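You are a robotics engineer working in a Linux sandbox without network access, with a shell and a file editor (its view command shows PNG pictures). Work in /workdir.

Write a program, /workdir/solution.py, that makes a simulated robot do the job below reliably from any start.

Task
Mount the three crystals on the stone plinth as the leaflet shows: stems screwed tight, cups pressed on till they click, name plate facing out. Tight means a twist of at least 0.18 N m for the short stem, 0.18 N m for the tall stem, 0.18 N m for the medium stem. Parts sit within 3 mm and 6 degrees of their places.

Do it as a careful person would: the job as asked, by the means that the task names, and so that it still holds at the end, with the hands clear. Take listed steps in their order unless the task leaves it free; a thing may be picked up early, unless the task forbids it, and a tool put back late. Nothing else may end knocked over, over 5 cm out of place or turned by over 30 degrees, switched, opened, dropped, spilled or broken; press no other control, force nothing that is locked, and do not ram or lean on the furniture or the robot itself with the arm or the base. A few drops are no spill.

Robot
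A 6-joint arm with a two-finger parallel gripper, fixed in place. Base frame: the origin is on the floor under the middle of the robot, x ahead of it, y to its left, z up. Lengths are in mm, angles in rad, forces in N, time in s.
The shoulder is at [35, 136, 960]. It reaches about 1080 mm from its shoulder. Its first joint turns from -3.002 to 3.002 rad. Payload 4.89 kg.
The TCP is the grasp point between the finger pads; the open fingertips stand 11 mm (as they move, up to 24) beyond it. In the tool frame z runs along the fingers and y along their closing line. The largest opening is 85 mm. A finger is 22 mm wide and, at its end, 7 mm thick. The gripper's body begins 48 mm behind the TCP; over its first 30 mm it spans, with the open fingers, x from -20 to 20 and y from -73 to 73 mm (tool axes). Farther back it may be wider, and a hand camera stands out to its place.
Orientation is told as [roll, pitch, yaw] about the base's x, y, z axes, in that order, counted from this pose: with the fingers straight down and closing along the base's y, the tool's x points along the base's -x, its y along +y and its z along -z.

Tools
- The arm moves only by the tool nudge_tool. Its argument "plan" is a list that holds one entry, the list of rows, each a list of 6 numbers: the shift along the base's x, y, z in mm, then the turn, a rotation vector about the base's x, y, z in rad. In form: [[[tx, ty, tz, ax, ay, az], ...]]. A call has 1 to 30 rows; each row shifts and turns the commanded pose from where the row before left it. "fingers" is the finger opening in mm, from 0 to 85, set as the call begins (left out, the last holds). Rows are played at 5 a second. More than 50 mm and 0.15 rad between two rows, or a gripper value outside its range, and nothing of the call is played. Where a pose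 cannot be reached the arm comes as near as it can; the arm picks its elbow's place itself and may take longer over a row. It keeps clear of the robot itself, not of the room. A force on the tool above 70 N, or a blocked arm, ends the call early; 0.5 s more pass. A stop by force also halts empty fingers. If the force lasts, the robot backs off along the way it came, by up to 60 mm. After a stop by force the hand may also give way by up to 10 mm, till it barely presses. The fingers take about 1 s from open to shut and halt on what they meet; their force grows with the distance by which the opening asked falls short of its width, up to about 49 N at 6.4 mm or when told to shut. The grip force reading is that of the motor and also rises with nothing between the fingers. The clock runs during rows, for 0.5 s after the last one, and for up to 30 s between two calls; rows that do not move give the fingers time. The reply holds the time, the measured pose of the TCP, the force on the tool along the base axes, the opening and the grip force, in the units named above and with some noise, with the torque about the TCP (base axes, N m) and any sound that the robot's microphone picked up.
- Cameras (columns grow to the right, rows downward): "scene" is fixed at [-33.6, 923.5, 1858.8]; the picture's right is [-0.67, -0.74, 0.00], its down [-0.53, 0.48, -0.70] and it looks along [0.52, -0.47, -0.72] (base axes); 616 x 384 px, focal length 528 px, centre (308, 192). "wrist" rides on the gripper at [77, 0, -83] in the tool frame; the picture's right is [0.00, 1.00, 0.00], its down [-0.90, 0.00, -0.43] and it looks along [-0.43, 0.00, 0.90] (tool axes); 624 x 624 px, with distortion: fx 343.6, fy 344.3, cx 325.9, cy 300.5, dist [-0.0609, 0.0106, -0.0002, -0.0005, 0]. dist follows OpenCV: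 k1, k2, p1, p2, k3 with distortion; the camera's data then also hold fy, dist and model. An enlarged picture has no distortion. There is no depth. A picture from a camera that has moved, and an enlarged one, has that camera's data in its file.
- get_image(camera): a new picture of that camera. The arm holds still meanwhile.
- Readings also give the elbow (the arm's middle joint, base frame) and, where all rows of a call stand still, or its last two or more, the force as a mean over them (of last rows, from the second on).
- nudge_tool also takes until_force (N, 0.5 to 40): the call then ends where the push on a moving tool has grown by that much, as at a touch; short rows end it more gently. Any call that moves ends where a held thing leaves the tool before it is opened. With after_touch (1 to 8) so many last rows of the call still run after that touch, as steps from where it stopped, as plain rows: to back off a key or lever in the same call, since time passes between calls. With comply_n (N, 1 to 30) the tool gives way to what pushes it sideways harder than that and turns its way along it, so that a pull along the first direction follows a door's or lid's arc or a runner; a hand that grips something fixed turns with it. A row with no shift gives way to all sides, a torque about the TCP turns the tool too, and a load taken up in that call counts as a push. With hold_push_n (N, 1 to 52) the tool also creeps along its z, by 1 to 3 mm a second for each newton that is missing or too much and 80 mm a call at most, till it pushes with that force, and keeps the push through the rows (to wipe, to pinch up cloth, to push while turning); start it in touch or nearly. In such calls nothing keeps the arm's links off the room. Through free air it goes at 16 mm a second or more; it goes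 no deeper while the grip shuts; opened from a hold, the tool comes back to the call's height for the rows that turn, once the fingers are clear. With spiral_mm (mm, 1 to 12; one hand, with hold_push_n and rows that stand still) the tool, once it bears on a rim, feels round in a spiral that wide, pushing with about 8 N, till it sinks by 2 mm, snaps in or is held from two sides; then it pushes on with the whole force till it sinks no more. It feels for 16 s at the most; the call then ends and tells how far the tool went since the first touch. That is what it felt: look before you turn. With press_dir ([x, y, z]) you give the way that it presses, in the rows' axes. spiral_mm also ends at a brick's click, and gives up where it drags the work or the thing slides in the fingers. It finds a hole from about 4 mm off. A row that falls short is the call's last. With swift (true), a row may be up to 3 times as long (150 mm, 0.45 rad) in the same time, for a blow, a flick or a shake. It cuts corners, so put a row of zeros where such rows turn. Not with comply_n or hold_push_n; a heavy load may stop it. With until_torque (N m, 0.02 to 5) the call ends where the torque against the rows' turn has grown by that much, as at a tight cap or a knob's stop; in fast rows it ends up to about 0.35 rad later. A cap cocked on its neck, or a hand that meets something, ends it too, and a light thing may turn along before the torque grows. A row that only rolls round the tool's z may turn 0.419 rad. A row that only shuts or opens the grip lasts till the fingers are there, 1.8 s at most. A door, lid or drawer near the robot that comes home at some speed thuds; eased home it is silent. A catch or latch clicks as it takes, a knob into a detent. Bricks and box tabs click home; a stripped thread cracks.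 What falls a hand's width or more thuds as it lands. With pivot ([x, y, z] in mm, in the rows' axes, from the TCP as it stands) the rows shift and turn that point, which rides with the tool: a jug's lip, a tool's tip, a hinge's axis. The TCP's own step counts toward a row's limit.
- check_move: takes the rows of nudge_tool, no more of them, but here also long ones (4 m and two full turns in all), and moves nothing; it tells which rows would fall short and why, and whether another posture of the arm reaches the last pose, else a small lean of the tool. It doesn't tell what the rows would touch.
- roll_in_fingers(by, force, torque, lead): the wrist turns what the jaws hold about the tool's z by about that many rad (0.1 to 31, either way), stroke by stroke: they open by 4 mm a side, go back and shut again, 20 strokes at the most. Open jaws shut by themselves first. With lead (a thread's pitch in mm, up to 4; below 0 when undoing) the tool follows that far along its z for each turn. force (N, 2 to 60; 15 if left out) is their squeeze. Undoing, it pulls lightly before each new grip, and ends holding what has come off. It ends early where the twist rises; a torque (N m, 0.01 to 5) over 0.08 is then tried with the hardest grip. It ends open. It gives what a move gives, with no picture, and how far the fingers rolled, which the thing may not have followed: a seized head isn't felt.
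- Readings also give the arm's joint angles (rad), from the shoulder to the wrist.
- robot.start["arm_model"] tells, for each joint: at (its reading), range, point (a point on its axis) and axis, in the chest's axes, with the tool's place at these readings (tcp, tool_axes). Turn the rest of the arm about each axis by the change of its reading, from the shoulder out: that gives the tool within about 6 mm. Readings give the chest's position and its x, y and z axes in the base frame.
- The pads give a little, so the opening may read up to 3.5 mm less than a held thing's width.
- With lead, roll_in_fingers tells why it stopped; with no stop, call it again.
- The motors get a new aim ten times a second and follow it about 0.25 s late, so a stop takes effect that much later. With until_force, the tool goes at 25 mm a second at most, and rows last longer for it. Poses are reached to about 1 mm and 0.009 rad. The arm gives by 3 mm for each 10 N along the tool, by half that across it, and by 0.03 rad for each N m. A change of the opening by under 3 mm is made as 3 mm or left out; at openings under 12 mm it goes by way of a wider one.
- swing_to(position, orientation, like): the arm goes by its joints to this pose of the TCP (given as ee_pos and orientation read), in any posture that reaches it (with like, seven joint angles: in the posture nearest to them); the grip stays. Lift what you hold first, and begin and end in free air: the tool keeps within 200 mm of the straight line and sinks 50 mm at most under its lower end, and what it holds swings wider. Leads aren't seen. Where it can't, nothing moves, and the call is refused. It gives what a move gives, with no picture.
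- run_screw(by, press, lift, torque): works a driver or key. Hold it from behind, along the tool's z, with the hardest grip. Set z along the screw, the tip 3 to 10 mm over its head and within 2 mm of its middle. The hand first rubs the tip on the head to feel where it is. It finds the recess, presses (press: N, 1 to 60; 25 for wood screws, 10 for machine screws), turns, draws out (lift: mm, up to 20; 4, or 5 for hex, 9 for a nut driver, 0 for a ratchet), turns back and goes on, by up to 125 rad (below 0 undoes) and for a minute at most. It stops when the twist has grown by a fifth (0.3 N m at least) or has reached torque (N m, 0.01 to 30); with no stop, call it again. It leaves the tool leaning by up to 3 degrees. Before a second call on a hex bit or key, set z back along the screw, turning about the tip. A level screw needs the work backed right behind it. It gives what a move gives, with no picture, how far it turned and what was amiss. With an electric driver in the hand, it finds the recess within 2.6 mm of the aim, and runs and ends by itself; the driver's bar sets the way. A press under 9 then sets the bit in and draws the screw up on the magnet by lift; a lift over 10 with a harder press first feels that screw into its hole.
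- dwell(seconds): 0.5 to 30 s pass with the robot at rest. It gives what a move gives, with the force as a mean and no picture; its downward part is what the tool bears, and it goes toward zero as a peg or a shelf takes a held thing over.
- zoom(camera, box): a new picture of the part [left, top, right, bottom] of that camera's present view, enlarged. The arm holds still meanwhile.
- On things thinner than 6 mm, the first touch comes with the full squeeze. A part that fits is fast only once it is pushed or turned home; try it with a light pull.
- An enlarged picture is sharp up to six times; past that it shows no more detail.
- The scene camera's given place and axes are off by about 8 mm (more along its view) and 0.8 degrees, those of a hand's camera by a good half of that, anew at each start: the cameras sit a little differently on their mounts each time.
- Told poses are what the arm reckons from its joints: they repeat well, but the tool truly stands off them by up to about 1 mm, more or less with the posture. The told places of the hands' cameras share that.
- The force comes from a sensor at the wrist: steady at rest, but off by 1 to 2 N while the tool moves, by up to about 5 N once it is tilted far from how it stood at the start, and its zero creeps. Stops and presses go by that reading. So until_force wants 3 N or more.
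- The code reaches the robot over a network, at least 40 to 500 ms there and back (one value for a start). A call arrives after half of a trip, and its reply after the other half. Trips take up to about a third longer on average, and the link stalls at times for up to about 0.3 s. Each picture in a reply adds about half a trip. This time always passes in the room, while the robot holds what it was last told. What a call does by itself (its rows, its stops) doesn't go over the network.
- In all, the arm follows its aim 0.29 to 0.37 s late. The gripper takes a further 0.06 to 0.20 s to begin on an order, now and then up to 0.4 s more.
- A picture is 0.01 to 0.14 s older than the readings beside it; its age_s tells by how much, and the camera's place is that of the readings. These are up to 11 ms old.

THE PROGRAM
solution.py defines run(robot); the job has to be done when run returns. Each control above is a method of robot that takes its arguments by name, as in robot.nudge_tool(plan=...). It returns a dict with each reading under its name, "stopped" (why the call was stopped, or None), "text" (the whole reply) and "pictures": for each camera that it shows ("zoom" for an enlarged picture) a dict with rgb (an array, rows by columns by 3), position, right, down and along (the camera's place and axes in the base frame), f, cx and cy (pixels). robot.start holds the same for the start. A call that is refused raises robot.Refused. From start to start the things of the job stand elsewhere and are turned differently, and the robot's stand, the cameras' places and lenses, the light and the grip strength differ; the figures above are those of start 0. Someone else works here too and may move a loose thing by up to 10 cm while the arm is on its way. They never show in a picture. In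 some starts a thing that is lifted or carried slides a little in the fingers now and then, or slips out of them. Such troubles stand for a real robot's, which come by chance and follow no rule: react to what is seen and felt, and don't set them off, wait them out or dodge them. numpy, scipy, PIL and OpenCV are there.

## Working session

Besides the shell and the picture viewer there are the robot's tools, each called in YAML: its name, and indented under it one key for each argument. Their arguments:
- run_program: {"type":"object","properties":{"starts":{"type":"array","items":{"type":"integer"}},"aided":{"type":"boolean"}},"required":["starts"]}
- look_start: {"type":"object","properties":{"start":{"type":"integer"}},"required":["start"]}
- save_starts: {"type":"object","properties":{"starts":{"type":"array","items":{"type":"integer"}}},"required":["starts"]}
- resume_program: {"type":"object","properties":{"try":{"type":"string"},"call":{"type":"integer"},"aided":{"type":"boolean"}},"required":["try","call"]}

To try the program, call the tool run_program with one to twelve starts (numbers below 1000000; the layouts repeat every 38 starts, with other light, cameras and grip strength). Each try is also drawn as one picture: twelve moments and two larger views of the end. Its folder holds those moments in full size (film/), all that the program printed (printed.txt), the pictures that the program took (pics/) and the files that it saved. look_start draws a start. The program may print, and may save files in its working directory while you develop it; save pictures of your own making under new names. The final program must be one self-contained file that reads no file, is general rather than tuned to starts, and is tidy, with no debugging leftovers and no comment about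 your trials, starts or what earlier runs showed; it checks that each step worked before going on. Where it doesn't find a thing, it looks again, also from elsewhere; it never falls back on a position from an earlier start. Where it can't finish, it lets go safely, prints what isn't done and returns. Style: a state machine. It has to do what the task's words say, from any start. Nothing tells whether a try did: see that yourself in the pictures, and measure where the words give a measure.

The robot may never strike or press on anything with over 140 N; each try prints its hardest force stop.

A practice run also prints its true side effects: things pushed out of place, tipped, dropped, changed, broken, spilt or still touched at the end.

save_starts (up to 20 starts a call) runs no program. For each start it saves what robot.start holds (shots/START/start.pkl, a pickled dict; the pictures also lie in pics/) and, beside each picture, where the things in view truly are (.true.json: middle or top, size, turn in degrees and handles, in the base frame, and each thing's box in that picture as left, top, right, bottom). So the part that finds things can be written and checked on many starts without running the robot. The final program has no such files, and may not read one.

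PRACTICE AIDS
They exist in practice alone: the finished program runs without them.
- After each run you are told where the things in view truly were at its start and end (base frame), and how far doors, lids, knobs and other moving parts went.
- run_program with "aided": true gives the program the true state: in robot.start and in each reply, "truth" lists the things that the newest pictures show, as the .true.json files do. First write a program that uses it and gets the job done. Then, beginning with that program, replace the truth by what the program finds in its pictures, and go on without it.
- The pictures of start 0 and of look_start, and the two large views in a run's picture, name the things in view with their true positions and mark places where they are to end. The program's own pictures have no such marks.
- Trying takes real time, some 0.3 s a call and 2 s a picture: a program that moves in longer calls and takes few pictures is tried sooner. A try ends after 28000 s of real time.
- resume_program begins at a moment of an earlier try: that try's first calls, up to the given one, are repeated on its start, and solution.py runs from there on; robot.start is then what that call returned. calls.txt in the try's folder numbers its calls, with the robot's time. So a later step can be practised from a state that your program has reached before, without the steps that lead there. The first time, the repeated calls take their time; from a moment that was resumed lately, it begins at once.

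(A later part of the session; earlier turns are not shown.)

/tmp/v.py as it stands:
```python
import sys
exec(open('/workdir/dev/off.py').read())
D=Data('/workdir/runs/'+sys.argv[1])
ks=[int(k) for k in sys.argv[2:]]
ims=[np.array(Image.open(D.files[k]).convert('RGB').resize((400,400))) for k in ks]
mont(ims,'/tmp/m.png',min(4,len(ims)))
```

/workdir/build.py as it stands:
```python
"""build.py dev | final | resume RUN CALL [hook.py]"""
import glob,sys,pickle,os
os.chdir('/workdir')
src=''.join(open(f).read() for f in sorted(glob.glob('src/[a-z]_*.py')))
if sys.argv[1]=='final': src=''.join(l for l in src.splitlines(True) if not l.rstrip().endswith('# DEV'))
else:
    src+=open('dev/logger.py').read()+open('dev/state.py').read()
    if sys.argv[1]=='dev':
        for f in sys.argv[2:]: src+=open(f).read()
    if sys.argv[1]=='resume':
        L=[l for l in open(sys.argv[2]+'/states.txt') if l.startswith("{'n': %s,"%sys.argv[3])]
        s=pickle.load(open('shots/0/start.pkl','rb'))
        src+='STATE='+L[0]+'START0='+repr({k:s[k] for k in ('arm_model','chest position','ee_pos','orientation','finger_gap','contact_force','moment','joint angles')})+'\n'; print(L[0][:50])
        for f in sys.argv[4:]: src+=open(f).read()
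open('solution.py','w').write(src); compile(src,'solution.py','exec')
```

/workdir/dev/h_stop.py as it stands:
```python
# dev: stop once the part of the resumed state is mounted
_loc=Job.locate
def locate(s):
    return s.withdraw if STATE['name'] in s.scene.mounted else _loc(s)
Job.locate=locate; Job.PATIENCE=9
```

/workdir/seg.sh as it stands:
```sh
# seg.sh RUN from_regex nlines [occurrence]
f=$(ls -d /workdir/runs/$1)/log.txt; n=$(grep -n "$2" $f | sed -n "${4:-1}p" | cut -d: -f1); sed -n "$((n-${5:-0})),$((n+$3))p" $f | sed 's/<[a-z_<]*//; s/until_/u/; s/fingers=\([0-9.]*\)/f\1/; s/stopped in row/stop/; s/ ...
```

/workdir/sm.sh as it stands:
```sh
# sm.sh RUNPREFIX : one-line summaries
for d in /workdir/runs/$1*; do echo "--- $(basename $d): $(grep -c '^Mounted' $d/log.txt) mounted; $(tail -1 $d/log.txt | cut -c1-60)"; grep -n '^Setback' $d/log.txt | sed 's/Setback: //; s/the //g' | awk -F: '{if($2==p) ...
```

resume_program:
  try: "024_start27"
  call: 186
  aided: true

```text
start 27: the program ran to its end; ended at 694 s after 137 calls; force stops 0; side effects: none; picture: runs/028_start27/film.png
truly, at the start (base frame, mm): stone plinth middle [539.0, -469.0, 764.0], turned -148.0 degrees; step plate middle [417.0, -365.0, 761.0], turned -128.0 degrees; name plate middle [451.0, -711.0, 765.0], turned -128.0 degrees; rose quartz ball middle [256.0, -526.0, 764.0], turned 49.0 degrees; amethyst point middle [172.0, -706.0, 778.0], turned 91.0 degrees; selenite tower middle [353.0, -678.0, 784.0], turned -172.0 degrees; short stem middle [868.0, -306.0, 753.0], turned 38.0 degrees; claw cup middle [794.0, -213.0, 757.0], turned -87.0 degrees; tall stem middle [721.0, -133.0, 753.0], turned 96.0 degrees; deep cup middle [691.0, -365.0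, 766.0], turned -29.0 degrees; medium stem middle [562.0, -250.0, 753.0], turned 126.0 degrees; wide cup middle [603.0, -177.0, 750.0], turned 169.0 degrees; plate rest middle [417.0, -365.0, 749.0], turned -128.0 degrees; peg board middle [690.0, -286.0, 749.0], turned -135.0 degrees
truly, at the end (base frame, mm): stone plinth middle [540.0, -469.0, 764.0], turned -148.0 degrees; step plate middle [547.0, -481.0, 776.0], turned -148.0 degrees; name plate middle [451.0, -711.0, 765.0], turned -128.0 degrees; rose quartz ball middle [256.0, -526.0, 764.0], turned 49.0 degrees; amethyst point middle [172.0, -706.0, 778.0], turned 91.0 degrees; selenite tower middle [353.0, -678.0, 784.0], turned -172.0 degrees; short stem middle [615.0, -439.0, 806.0], turned 13.0 degrees; claw cup middle [794.0, -213.0, 757.0], turned -87.0 degrees; tall stem middle [721.0, -133.0, 753.0], turned 96.0 degrees; deep cup middle [691.0, -365.0, 766.0], turned -29.0 degrees; medium stem middle [562.0, -250.0, 753.0], turned 126.0 degrees; wide cup middle [603.0, -177.0, 750.0], turned 169.0 degrees; plate rest middle [418.0, -366.0, 749.0], turned -128.0 degrees; peg board middle [690.0, -286.0, 749.0], turned -135.0 degrees
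```

```bash
cd /workdir && head -16 runs/028_start27/log.txt | cut -c1-190;  grep -v "^#\|^==\|MISFIT" runs/028_start27/log.txt | cut -c1-150 | head -40
```

```text
== decide short stem (call 186, cpu 0, real 0)
MISFIT short stem 354.6 -22.7 1.653
MISFIT short stem 354.6 -22.7 1.653
== make_room short stem (call 186, cpu 3, real 3)
#187 t359 fingers<travel<shove 1 fingers=0.0| [901.4,-117.3,914.5] [-0.339,0.433,1.100] F[0.3,-0.7,-1.4] M[-0.08,0.01,-0.03] g0.0/32 
#188 t365 travel<shove<make_room 24 | [872.5,-242.2,818.6] [0.904,-0.039,-0.751] F[-3.9,0.2,2.4] M[-0.16,-0.12,-0.37] g0.0/32 
#189 t366 settle<shove<make_room 2 | [872.3,-241.3,819.6] [0.904,-0.039,-0.751] F[-4.0,0.4,2.1] M[-0.17,-0.16,-0.40] g0.0/31 
#190 t370 shove<make_room 16 until_force=4.0| [872.7,-241.6,775.0] [0.904,-0.039,-0.751] F[-3.9,0.0,1.8] M[-0.10,-0.18,-0.37] g0.0/32 
#191 t377 shove<make_room 30 until_force=12.0| [926.4,-290.4,774.6] [0.904,-0.039,-0.751] F[-4.0,0.3,1.9] M[-0.14,-0.17,-0.38] g0.0/31 
#192 t378 shove<make_room 3 until_force=12.0| [931.4,-295.2,774.4] [0.904,-0.039,-0.751] F[-3.8,0.7,1.6] M[-0.16,-0.18,-0.43] g0.0/32 
#193 t379 shove<make_room 1 | [929.3,-293.0,774.2] [0.904,-0.039,-0.751] F[-4.0,-0.1,1.6] M[-0.08,-0.19,-0.36] g0.0/31 
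#194 t381 shove<make_room 6 | [929.1,-292.8,799.8] [0.904,-0.039,-0.751] F[-3.8,-0.3,1.4] M[-0.06,-0.18,-0.35] g0.0/32 
Setback: the short stem had to be pushed clear.
== recover short stem (call 194, cpu 37, real 76)
== locate short stem (call 194, cpu 37, real 76)
#195 t385 travel<look_round<inspect 14 | [857.4,-329.5,852.1] [0.916,-0.398,-1.349] F[-1.3,-1.1,0.5] M[0.08,-0.05,0.08] g0.0/32 
Setback: the short stem had to be pushed clear.
RIVALS [0.72, 0.31, 0.72, 0.29]
INSPECT short stem 0.7 [ 1.  34.9 -0.2] err[0.2,-1.1,1.1] tilt 95/95
MOVE short stem False w 29 slant 82 open 39 merit 15.1 [ 686. -535.  756.] -0.08
LAST LOOK short stem 0.3 0.71 err[0.2,-1.1,1.1] tilt 95/95
HOLD short stem stay 0.74 0.3 slid 0.76 1.0 held: err[0.1,-1.3,1.0] tilt 95/95 seen: err[0.4,-1.3,0.9] tilt 95/95
HOLD short stem stay 0.75 0.7 slid 0.76 1.0 held: err[0.3,-0.6,0.2] tilt 94/94 seen: err[0.5,-0.7,-0.5] tilt 95/94
LOWERED short stem 4.4
RIVALS [0.77, 0.33, 0.77, 0.3]
INSPECT short stem 0.77 [-2.1 -1.8  0.2] err[-0.1,-0.7,1.1] tilt 95/95
MOVE short stem False w 25 slant 53 open 35 merit 5.4 [ 670. -522.  740.] 1.0
LAST LOOK short stem 0.3 0.8 err[-0.1,-0.7,1.1] tilt 95/95
HOLD short stem stay 0.78 0.6 slid 0.79 0.8 held: err[-0.2,-0.8,1.1] tilt 95/95 seen: err[0.0,-0.8,0.7] tilt 95/95
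HOLD short stem stay 0.72 0.6 slid 0.7 0.8 held: err[-0.3,-1.2,1.1] tilt 0/0 seen: err[-1.0,-1.6,0.5] tilt 0/0
LOWERED short stem 5.2
INSPECT short stem 0.74 [0.8 0.8 0. ] err[0.2,-0.4,1.3] tilt 0/0
MOVE short stem True w 25 slant 0 open 41 merit 21.9 [ 615. -439.  779.] 1.0
LAST LOOK short stem 0.2 0.72 err[0.2,-0.4,1.3] tilt 0/0
HOLD short stem stay 0.67 0.5 slid 0.72 3.1 held: err[0.0,-0.3,1.3] tilt 0/0 seen: err[0.1,-0.5,1.0] tilt 0/0
HOLD short stem stay 0.67 0.4 slid 0.71 2.8 held: err[-0.2,-0.0,0.9] tilt 0/0 seen: err[0.0,-0.4,0.4] tilt 0/0
PLINTH 0.84 0.5 err[0.6,-0.4,0.6] tilt 0/0 yaw+0.1
LOWERED short stem 6.0
TIGHT 0.34
SCREWED short stem True 25.1 2.1 0.0 [0. 0. 0.]
INSPECT short stem 0.72 [-0.2 -0.3  0.9] err[-0.4,-0.1,1.0] tilt 0/0
Mounted: short stem.
Not done: tall stem, medium stem, claw cup, deep cup, wide cup, rose quartz ball, amethyst point, selenite tower, name plate.
```

```bash
cd /workdir && python build.py resume runs/024_start23 800 dev/h_stop.py
```

```text
{'n': 800, 'state': 'decide', 'poses': {'plinth': 
```

resume_program:
  try: "024_start23"
  call: 800
  aided: true

```text
start 23: the program ran to its end; ended at 1778 s after 60 calls; force stops 0; side effects: none; picture: runs/029_start23/film.png
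truly, at the start (base frame, mm): stone plinth middle [794.0, -84.0, 764.0], turned 90.0 degrees; step plate middle [579.0, -76.0, 761.0], turned -70.0 degrees; name plate middle [825.0, -366.0, 765.0], turned -81.0 degrees; rose quartz ball middle [545.0, -245.0, 764.0], turned 29.0 degrees; amethyst point middle [809.0, -258.0, 751.0], turned 26.0 degrees; selenite tower middle [573.0, -322.0, 774.0], turned -29.0 degrees; short stem middle [850.0, 233.0, 753.0], turned -45.0 degrees; claw cup middle [602.0, 141.0, 767.0], turned -113.0 degrees; tall stem middle [680.0, -76.0, 753.0], turned -94.0 degrees; deep cup middle [753.0, 264.0, 756.0], turned 90.0 degrees; medium stem middle [641.0, 315.0, 753.0], turned -167.0 degrees; wide cup middle [687.0, 24.0, 750.0], turned -79.0 degrees
truly, at the end (base frame, mm): stone plinth middle [794.0, -84.0, 764.0], turned 89.0 degrees; step plate middle [781.0, -83.0, 776.0], turned -91.0 degrees; name plate middle [825.0, -366.0, 765.0], turned -81.0 degrees; rose quartz ball middle [545.0, -245.0, 764.0], turned 29.0 degrees; amethyst point middle [809.0, -258.0, 751.0], turned 26.0 degrees; selenite tower middle [573.0, -322.0, 774.0], turned -29.0 degrees; short stem middle [779.0, -164.0, 806.0], turned 119.0 degrees; claw cup middle [779.0, -164.0, 841.0], turned -136.0 degrees; tall stem middle [780.0, -84.0, 833.0], turned -48.0 degrees; deep cup middle [780.0, -84.0, 895.0], turned -96.0 degrees; medium stem middle [781.0, -4.0, 818.0], turned 87.0 degrees; wide cup middle [781.0, -4.0, 860.0], turned -126.0 degrees
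```

```bash
cd /workdir && grep -v "^#\|^==\|MISFIT\|PUSH" runs/029_start23/log.txt | cut -c1-150 | head -50
```

```text
MOVE wide cup False w 16 slant 120 open 32 merit 3.3 [656.   2. 758.] 0.26
LAST LOOK wide cup 0.8 0.87 err[0.9,-0.9,-0.3] tilt 179/180
HOLD wide cup stay 0.85 0.3 slid 0.86 0.7 held: err[0.7,-0.8,-0.3] tilt 179/180 seen: err[0.7,-0.7,-0.4] tilt 179/180
HOLD wide cup stay 0.71 0.3 slid 0.73 4.0 held: err[1.8,-1.0,-0.1] tilt 75/76 seen: err[2.1,-1.0,-0.4] tilt 76/76
LOWERED wide cup 4.2
RIVALS [0.86, 0.86, 0.26]
INSPECT wide cup 0.84 [ -6.   -0.5 -18.9] err[0.9,-0.8,-0.1] tilt 0/0
MOVE wide cup True w 44 slant 0 open 60 merit 21.6 [782.  -5. 848.] 1.0
LAST LOOK wide cup 0.5 0.8 err[0.9,-0.8,-0.1] tilt 0/0
HOLD wide cup stay 0.76 1.0 slid 0.81 2.7 held: err[0.9,-0.3,-1.1] tilt 0/0 seen: err[0.9,-0.5,-1.8] tilt 1/0
HOLD wide cup stay 0.66 0.4 slid 0.75 2.8 held: err[0.1,-0.1,-1.1] tilt 0/0 seen: err[0.2,-0.5,-1.6] tilt 1/0
PLINTH 0.9 0.8 err[0.8,-0.9,-0.1] tilt 0/0 yaw+0.5
LOWERED wide cup 1.3
INSPECT wide cup 0.79 [ 0.2  0.1 -0. ] err[0.8,-0.6,-1.2] tilt 0/0
Mounted: wide cup.
Not done: rose quartz ball, amethyst point, selenite tower, name plate.
```

```bash
cd /workdir && python build.py dev && df -h . | tail -1
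```

```text
/dev/vda        252G  7.2G   75G   9% /
```

run_program:
  starts: [24,26,28,29,31,32,33,34,35]
  aided: true

```text
start 24: the program ran to its end; ended at 1511 s after 762 calls; force stops 0; side effects: none; picture: runs/030_start24/film.png
truly, at the start (base frame, mm): stone plinth middle [764.0, 228.0, 764.0], turned -92.0 degrees; step plate middle [648.0, 182.0, 761.0], turned -81.0 degrees; name plate middle [793.0, -35.0, 765.0], turned -84.0 degrees; rose quartz ball middle [711.0, -109.0, 774.0], turned 55.0 degrees; amethyst point middle [529.0, 74.0, 778.0], turned 30.0 degrees; selenite tower middle [524.0, -99.0, 774.0], turned -117.0 degrees; short stem middle [661.0, 393.0, 753.0], turned -96.0 degrees; claw cup middle [713.0, 645.0, 757.0], turned 17.0 degrees; tall stem middle [579.0, 495.0, 754.0], turned -166.0 degrees; deep cup middle [883.0, 263.0, 756.0], turned -70.0 degrees; medium stem middle [593.0, 406.0, 753.0], turned -110.0 degrees; wide cup middle [734.0, 444.0, 760.0], turned 165.0 degrees; crystal board middle [718.0, -42.0, 749.0], turned -84.0 degrees; plate rest middle [648.0, 182.0, 749.0], turned -81.0 degrees
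truly, at the end (base frame, mm): stone plinth middle [765.0, 228.0, 764.0], turned -92.0 degrees; step plate middle [779.0, 227.0, 776.0], turned -92.0 degrees; name plate middle [729.0, 229.0, 789.0], turned -92.0 degrees; rose quartz ball middle [782.0, 307.0, 864.0], turned 98.0 degrees; amethyst point middle [778.0, 228.0, 931.0], turned 43.0 degrees; selenite tower middle [775.0, 147.0, 897.0], turned -76.0 degrees; short stem middle [782.0, 307.0, 806.0], turned 36.0 degrees; claw cup middle [782.0, 307.0, 841.0], turned -18.0 degrees; tall stem middle [779.0, 227.0, 833.0], turned 81.0 degrees; deep cup middle [779.0, 227.0, 895.0], turned -82.0 degrees; medium stem middle [775.0, 147.0, 818.0], turned 163.0 degrees; wide cup middle [775.0, 147.0, 860.0], turned 128.0 degrees; crystal board middle [718.0, -42.0, 749.0], turned -84.0 degrees; plate rest middle [648.0, 182.0, 749.0], turned -81.0 degrees

start 26: the program ran to its end; ended at 1817 s after 888 calls; force stops 0; side effects: none; picture: runs/030_start26/film.png
truly, at the start (base frame, mm): stone plinth middle [730.0, 203.0, 764.0], turned -69.0 degrees; step plate middle [583.0, 198.0, 761.0], turned -89.0 degrees; name plate middle [792.0, -39.0, 765.0], turned -89.0 degrees; rose quartz ball middle [492.0, 290.0, 764.0], turned 142.0 degrees; amethyst point middle [730.0, -86.0, 788.0], turned -17.0 degrees; selenite tower middle [559.0, 11.0, 774.0], turned -40.0 degrees; short stem middle [709.0, 379.0, 753.0], turned -82.0 degrees; claw cup middle [852.0, 526.0, 757.0], turned -9.0 degrees; tall stem middle [673.0, 620.0, 753.0], turned 12.0 degrees; deep cup middle [816.0, 614.0, 756.0], turned -3.0 degrees; medium stem middle [849.0, 422.0, 753.0], turned -7.0 degrees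; wide cup middle [513.0, 438.0, 750.0], turned -35.0 degrees; plate rest middle [583.0, 198.0, 749.0], turned -89.0 degrees; peg board middle [690.0, 485.0, 749.0], turned -90.0 degrees
truly, at the end (base frame, mm): stone plinth middle [730.0, 203.0, 764.0], turned -69.0 degrees; step plate middle [742.0, 208.0, 776.0], turned -69.0 degrees; name plate middle [697.0, 190.0, 789.0], turned -69.0 degrees; rose quartz ball middle [714.0, 282.0, 864.0], turned 133.0 degrees; amethyst point middle [742.0, 208.0, 931.0], turned 6.0 degrees; selenite tower middle [772.0, 134.0, 897.0], turned -21.0 degrees; short stem middle [714.0, 282.0, 806.0], turned -31.0 degrees; claw cup middle [714.0, 282.0, 841.0], turned -40.0 degrees; tall stem middle [743.0, 208.0, 833.0], turned -126.0 degrees; deep cup middle [743.0, 208.0, 895.0], turned -35.0 degrees; medium stem middle [772.0, 133.0, 818.0], turned -128.0 degrees; wide cup middle [772.0, 133.0, 860.0], turned -63.0 degrees; plate rest middle [583.0, 198.0, 749.0], turned -89.0 degrees; peg board middle [690.0, 485.0, 749.0], turned -90.0 degrees

start 28: the program ran to its end; ended at 2151 s after 1052 calls; force stops 0; side effects: none; picture: runs/030_start28/film.png
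truly, at the start (base frame, mm): stone plinth middle [664.0, -24.0, 764.0], turned -101.0 degrees; step plate middle [545.0, -45.0, 761.0], turned -90.0 degrees; name plate middle [750.0, -269.0, 765.0], turned -56.0 degrees; rose quartz ball middle [502.0, -412.0, 764.0], turned -50.0 degrees; amethyst point middle [524.0, -193.0, 778.0], turned -13.0 degrees; selenite tower middle [458.0, -102.0, 774.0], turned 121.0 degrees; short stem middle [503.0, 240.0, 753.0], turned 28.0 degrees; claw cup middle [453.0, 77.0, 757.0], turned -113.0 degrees; tall stem middle [886.0, 90.0, 753.0], turned -136.0 degrees; deep cup middle [874.0, 284.0, 756.0], turned -77.0 degrees; medium stem middle [671.0, 197.0, 763.0], turned -125.0 degrees; wide cup middle [836.0, 221.0, 750.0], turned 65.0 degrees; plate rest middle [545.0, -45.0, 749.0], turned -90.0 degrees; peg board middle [640.0, 235.0, 749.0], turned -90.0 degrees
truly, at the end (base frame, mm): stone plinth middle [665.0, -24.0, 764.0], turned -101.0 degrees; step plate middle [679.0, -26.0, 776.0], turned -100.0 degrees; name plate middle [750.0, -269.0, 765.0], turned -56.0 degrees; rose quartz ball middle [502.0, -412.0, 764.0], turned -50.0 degrees; amethyst point middle [524.0, -193.0, 778.0], turned -13.0 degrees; selenite tower middle [458.0, -102.0, 774.0], turned 121.0 degrees; short stem middle [693.0, 52.0, 806.0], turned -134.0 degrees; claw cup middle [693.0, 52.0, 841.0], turned -100.0 degrees; tall stem middle [678.0, -26.0, 834.0], turned 172.0 degrees; deep cup middle [874.0, 284.0, 756.0], turned -77.0 degrees; medium stem middle [664.0, -105.0, 819.0], turned 77.0 degrees; wide cup middle [836.0, 221.0, 750.0], turned 65.0 degrees; plate rest middle [545.0, -45.0, 749.0], turned -90.0 degrees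; peg board middle [640.0, 235.0, 749.0], turned -90.0 degrees

start 29: the program ran to its end; ended at 1920 s after 926 calls; force stops 0; side effects: none; picture: runs/030_start29/film.png
truly, at the start (base frame, mm): stone plinth middle [750.0, 252.0, 764.0], turned -62.0 degrees; step plate middle [593.0, 272.0, 761.0], turned -88.0 degrees; name plate middle [775.0, 12.0, 765.0], turned -88.0 degrees; rose quartz ball middle [848.0, -6.0, 764.0], turned -155.0 degrees; amethyst point middle [527.0, -4.0, 778.0], turned -66.0 degrees; selenite tower middle [547.0, 54.0, 774.0], turned -146.0 degrees; short stem middle [630.0, 560.0, 763.0], turned 66.0 degrees; claw cup middle [709.0, 455.0, 757.0], turned 141.0 degrees; tall stem middle [555.0, 520.0, 753.0], turned 30.0 degrees; deep cup middle [609.0, 433.0, 756.0], turned 111.0 degrees; medium stem middle [843.0, 555.0, 753.0], turned 67.0 degrees; wide cup middle [763.0, 615.0, 760.0], turned -55.0 degrees
truly, at the end (base frame, mm): stone plinth middle [750.0, 252.0, 764.0], turned -62.0 degrees; step plate middle [763.0, 259.0, 776.0], turned -62.0 degrees; name plate middle [718.0, 235.0, 789.0], turned -62.0 degrees; rose quartz ball middle [725.0, 329.0, 864.0], turned -127.0 degrees; amethyst point middle [762.0, 258.0, 931.0], turned -47.0 degrees; selenite tower middle [799.0, 188.0, 897.0], turned -127.0 degrees; short stem middle [725.0, 329.0, 806.0], turned 18.0 degrees; claw cup middle [725.0, 329.0, 841.0], turned 119.0 degrees; tall stem middle [762.0, 258.0, 833.0], turned -169.0 degrees; deep cup middle [762.0, 258.0, 895.0], turned 68.0 degrees; medium stem middle [800.0, 188.0, 818.0], turned 103.0 degrees; wide cup middle [800.0, 188.0, 860.0], turned -84.0 degrees

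start 31: the program ran to its end; ended at 1739 s after 791 calls; force stops 0; side effects: none; picture: runs/030_start31/film.png
truly, at the start (base frame, mm): stone plinth middle [861.0, -33.0, 764.0], turned 47.0 degrees; step plate middle [689.0, -32.0, 761.0], turned -90.0 degrees; name plate middle [869.0, -326.0, 765.0], turned -108.0 degrees; rose quartz ball middle [668.0, -384.0, 764.0], turned 25.0 degrees; amethyst point middle [716.0, -263.0, 788.0], turned 117.0 degrees; selenite tower middle [638.0, -217.0, 774.0], turned 102.0 degrees; short stem middle [624.0, 108.0, 753.0], turned 93.0 degrees; claw cup middle [631.0, 201.0, 757.0], turned -74.0 degrees; tall stem middle [947.0, 242.0, 759.0], turned -55.0 degrees; deep cup middle [620.0, -133.0, 756.0], turned 165.0 degrees; medium stem middle [954.0, 177.0, 753.0], turned 13.0 degrees; wide cup middle [833.0, 336.0, 750.0], turned -32.0 degrees; plate rest middle [689.0, -32.0, 749.0], turned -90.0 degrees
truly, at the end (base frame, mm): stone plinth middle [861.0, -33.0, 764.0], turned 47.0 degrees; step plate middle [851.0, -23.0, 776.0], turned -133.0 degrees; name plate middle [887.0, -57.0, 789.0], turned 47.0 degrees; rose quartz ball middle [796.0, -82.0, 864.0], turned 57.0 degrees; amethyst point middle [851.0, -23.0, 931.0], turned 152.0 degrees; selenite tower middle [905.0, 35.0, 897.0], turned 135.0 degrees; short stem middle [796.0, -82.0, 806.0], turned 153.0 degrees; claw cup middle [796.0, -82.0, 841.0], turned -88.0 degrees; tall stem middle [851.0, -23.0, 833.0], turned 97.0 degrees; deep cup middle [851.0, -23.0, 895.0], turned 170.0 degrees; medium stem middle [905.0, 35.0, 818.0], turned -135.0 degrees; wide cup middle [905.0, 35.0, 860.0], turned -33.0 degrees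; plate rest middle [689.0, -32.0, 749.0], turned -90.0 degrees

start 32: the program ran to its end; ended at 1492 s after 778 calls; force stops 0; side effects: none; picture: runs/030_start32/film.png
truly, at the start (base frame, mm): stone plinth middle [750.0, 191.0, 764.0], turned 85.0 degrees; step plate middle [562.0, 266.0, 761.0], turned -111.0 degrees; name plate middle [765.0, -25.0, 765.0], turned -90.0 degrees; rose quartz ball middle [614.0, -168.0, 764.0], turned -126.0 degrees; amethyst point middle [814.0, 19.0, 778.0], turned -92.0 degrees; selenite tower middle [643.0, 106.0, 774.0], turned 123.0 degrees; short stem middle [680.0, 417.0, 753.0], turned 60.0 degrees; claw cup middle [844.0, 522.0, 767.0], turned -70.0 degrees; tall stem middle [877.0, 375.0, 753.0], turned -152.0 degrees; deep cup middle [684.0, 381.0, 756.0], turned 158.0 degrees; medium stem middle [641.0, 602.0, 753.0], turned 161.0 degrees; wide cup middle [611.0, 487.0, 750.0], turned 80.0 degrees; plate rest middle [562.0, 266.0, 749.0], turned -111.0 degrees; crystal board middle [690.0, -25.0, 749.0], turned -90.0 degrees
truly, at the end (base frame, mm): stone plinth middle [750.0, 191.0, 764.0], turned 85.0 degrees; step plate middle [736.0, 192.0, 776.0], turned -95.0 degrees; name plate middle [786.0, 187.0, 789.0], turned 85.0 degrees; rose quartz ball middle [729.0, 112.0, 864.0], turned -101.0 degrees; amethyst point middle [736.0, 191.0, 931.0], turned -94.0 degrees; selenite tower middle [743.0, 271.0, 897.0], turned 124.0 degrees; short stem middle [729.0, 112.0, 806.0], turned -87.0 degrees; claw cup middle [729.0, 112.0, 841.0], turned -109.0 degrees; tall stem middle [736.0, 192.0, 833.0], turned -35.0 degrees; deep cup middle [736.0, 192.0, 895.0], turned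 139.0 degrees; medium stem middle [742.0, 272.0, 818.0], turned 120.0 degrees; wide cup middle [742.0, 272.0, 860.0], turned 45.0 degrees; plate rest middle [562.0, 266.0, 749.0], turned -111.0 degrees; crystal board middle [690.0, -25.0, 749.0], turned -90.0 degrees

start 33: the program ran to its end; ended at 1839 s after 907 calls; force stops 0; side effects: none; picture: runs/030_start33/film.png
truly, at the start (base frame, mm): stone plinth middle [536.0, -471.0, 764.0], turned -135.0 degrees; step plate middle [435.0, -416.0, 761.0], turned -142.0 degrees; name plate middle [354.0, -620.0, 765.0], turned -125.0 degrees; rose quartz ball middle [170.0, -713.0, 764.0], turned 38.0 degrees; amethyst point middle [311.0, -817.0, 778.0], turned -142.0 degrees; selenite tower middle [535.0, -636.0, 774.0], turned -43.0 degrees; short stem middle [824.0, -230.0, 753.0], turned 143.0 degrees; claw cup middle [717.0, -148.0, 757.0], turned 177.0 degrees; tall stem middle [519.0, -217.0, 753.0], turned 147.0 degrees; deep cup middle [586.0, -251.0, 766.0], turned -124.0 degrees; medium stem middle [646.0, -317.0, 763.0], turned -117.0 degrees; wide cup middle [660.0, -529.0, 750.0], turned -8.0 degrees; plate rest middle [435.0, -416.0, 749.0], turned -142.0 degrees; crystal board middle [293.0, -576.0, 749.0], turned -125.0 degrees
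truly, at the end (base frame, mm): stone plinth middle [536.0, -471.0, 764.0], turned -135.0 degrees; step plate middle [546.0, -482.0, 776.0], turned -135.0 degrees; name plate middle [511.0, -445.0, 789.0], turned -135.0 degrees; rose quartz ball middle [603.0, -424.0, 864.0], turned 83.0 degrees; amethyst point middle [546.0, -481.0, 931.0], turned -105.0 degrees; selenite tower middle [489.0, -537.0, 897.0], turned -34.0 degrees; short stem middle [603.0, -424.0, 806.0], turned -95.0 degrees; claw cup middle [603.0, -424.0, 841.0], turned 165.0 degrees; tall stem middle [546.0, -481.0, 833.0], turned 42.0 degrees; deep cup middle [546.0, -481.0, 895.0], turned -146.0 degrees; medium stem middle [489.0, -537.0, 818.0], turned 49.0 degrees; wide cup middle [489.0, -537.0, 860.0], turned -27.0 degrees; plate rest middle [435.0, -416.0, 749.0], turned -142.0 degrees; crystal board middle [293.0, -576.0, 749.0], turned -125.0 degrees

start 34: the program ran to its end; ended at 1513 s after 746 calls; force stops 0; side effects: none; picture: runs/030_start34/film.png
truly, at the start (base frame, mm): stone plinth middle [463.0, -601.0, 764.0], turned -161.0 degrees; step plate middle [369.0, -466.0, 761.0], turned -136.0 degrees; name plate middle [311.0, -771.0, 765.0], turned -135.0 degrees; rose quartz ball middle [364.0, -807.0, 764.0], turned -25.0 degrees; amethyst point middle [237.0, -689.0, 788.0], turned 147.0 degrees; selenite tower middle [195.0, -820.0, 774.0], turned 179.0 degrees; short stem middle [334.0, -387.0, 753.0], turned 69.0 degrees; claw cup middle [742.0, -597.0, 757.0], turned 120.0 degrees; tall stem middle [588.0, -319.0, 763.0], turned -33.0 degrees; deep cup middle [810.0, -374.0, 756.0], turned -68.0 degrees; medium stem middle [479.0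, -314.0, 753.0], turned 135.0 degrees; wide cup middle [610.0, -194.0, 750.0], turned 85.0 degrees; peg board middle [619.0, -357.0, 749.0], turned -135.0 degrees; blue lead middle [739.0, -116.0, 743.0]; blue plug middle [779.0, -208.0, 746.0], turned -135.0 degrees; blue plug middle [830.0, -157.0, 746.0], turned -135.0 degrees
truly, at the end (base frame, mm): stone plinth middle [463.0, -601.0, 764.0], turned -162.0 degrees; step plate middle [467.0, -615.0, 776.0], turned -161.0 degrees; name plate middle [451.0, -567.0, 789.0], turned -161.0 degrees; rose quartz ball middle [543.0, -589.0, 864.0], turned -6.0 degrees; amethyst point middle [467.0, -614.0, 931.0], turned 169.0 degrees; selenite tower middle [391.0, -639.0, 897.0], turned -163.0 degrees; short stem middle [543.0, -589.0, 806.0], turned -132.0 degrees; claw cup middle [543.0, -589.0, 841.0], turned 139.0 degrees; tall stem middle [467.0, -614.0, 833.0], turned 108.0 degrees; deep cup middle [467.0, -614.0, 895.0], turned -99.0 degrees; medium stem middle [391.0, -640.0, 818.0], turned 156.0 degrees; wide cup middle [391.0, -640.0, 860.0], turned 44.0 degrees; peg board middle [619.0, -357.0, 749.0], turned -135.0 degrees; blue lead middle [739.0, -116.0, 743.0]; blue plug middle [779.0, -208.0, 746.0], turned -135.0 degrees; blue plug middle [830.0, -157.0, 746.0], turned -135.0 degrees

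start 35: the program ran to its end; ended at 1641 s after 776 calls; force stops 0; side effects: none; picture: runs/030_start35/film.png
truly, at the start (base frame, mm): stone plinth middle [779.0, 202.0, 764.0], turned 78.0 degrees; step plate middle [596.0, 158.0, 761.0], turned -64.0 degrees; name plate middle [724.0, -56.0, 765.0], turned -86.0 degrees; rose quartz ball middle [780.0, -189.0, 764.0], turned 8.0 degrees; amethyst point middle [851.0, -149.0, 778.0], turned 152.0 degrees; selenite tower middle [811.0, -14.0, 774.0], turned 165.0 degrees; short stem middle [676.0, 499.0, 763.0], turned -117.0 degrees; claw cup middle [610.0, 332.0, 757.0], turned 179.0 degrees; tall stem middle [731.0, 532.0, 753.0], turned 84.0 degrees; deep cup middle [817.0, 468.0, 766.0], turned -145.0 degrees; medium stem middle [693.0, 563.0, 753.0], turned 77.0 degrees; wide cup middle [810.0, 409.0, 760.0], turned -150.0 degrees; crystal board middle [649.0, -61.0, 749.0], turned -86.0 degrees; plate rest middle [596.0, 158.0, 749.0], turned -64.0 degrees
truly, at the end (base frame, mm): stone plinth middle [779.0, 202.0, 764.0], turned 78.0 degrees; step plate middle [765.0, 205.0, 776.0], turned -102.0 degrees; name plate middle [814.0, 195.0, 789.0], turned 77.0 degrees; rose quartz ball middle [748.0, 127.0, 864.0], turned 40.0 degrees; amethyst point middle [765.0, 205.0, 931.0], turned -177.0 degrees; selenite tower middle [782.0, 283.0, 897.0], turned -161.0 degrees; short stem middle [748.0, 127.0, 806.0], turned -11.0 degrees; tall stem middle [765.0, 205.0, 833.0], turned -74.0 degrees; deep cup middle [765.0, 205.0, 895.0], turned -169.0 degrees; medium stem middle [783.0, 283.0, 818.0], turned 98.0 degrees; wide cup middle [783.0, 283.0, 860.0], turned -133.0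 degrees; crystal board middle [649.0, -61.0, 749.0], turned -86.0 degrees; plate rest middle [596.0, 158.0, 749.0], turned -64.0 degrees
```

```bash
cd /workdir && ./sm.sh 030; grep -c "leant on" runs/030*/log.txt
```

```text
--- 030_start24: 11 mounted; The crystal stand is complete.
788:wide cup is not fast yet.
1022:name plate left fingers.
--- 030_start26: 11 mounted; The crystal stand is complete.
180:plinth is not where it was.
424:tall stem slid in fingers.
433:tall stem left fingers.
--- 030_start28: 4 mounted; Not done: claw cup, deep cup, wide cup, rose quartz ball, am
87:step plate left fingers.
667:claw cup is no longer where it was.
679:claw cup is not where it was.
763:claw cup slid in fingers.
816:claw cup is not fast yet.
870:claw cup could not be pressed home. x17
--- 030_start29: 11 mounted; The crystal stand is complete.
209:short stem left fingers.
325:short stem is no longer where it was.
337:short stem is not where it was.
726:something is under medium stem.
1173:amethyst point slid in fingers.
1184:amethyst point had to be laid down.
1315:selenite tower slid in fingers.
--- 030_start31: 11 mounted; The crystal stand is complete.
902:plinth is not where it was.
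995:name plate left fingers.
--- 030_start32: 11 mounted; The crystal stand is complete.
761:wide cup is not where it was.
884:wide cup is not fast yet.
--- 030_start33: 11 mounted; The crystal stand is complete.
89:step plate left fingers.
185:step plate had to be pushed clear. x7
372:step plate is not where it was.
--- 030_start34: 11 mounted; The crystal stand is complete.
953:name plate did not go in.
962:something is under name plate. x4
1000:name plate had to be laid down.
--- 030_start35: 11 mounted; The crystal stand is complete.
943:selenite tower left fingers.
1026:plinth is not where it was.
runs/030_start24/log.txt:0
runs/030_start26/log.txt:0
runs/030_start28/log.txt:0
runs/030_start29/log.txt:0
runs/030_start31/log.txt:0
runs/030_start32/log.txt:0
runs/030_start33/log.txt:0
runs/030_start34/log.txt:0
runs/030_start35/log.txt:0
```

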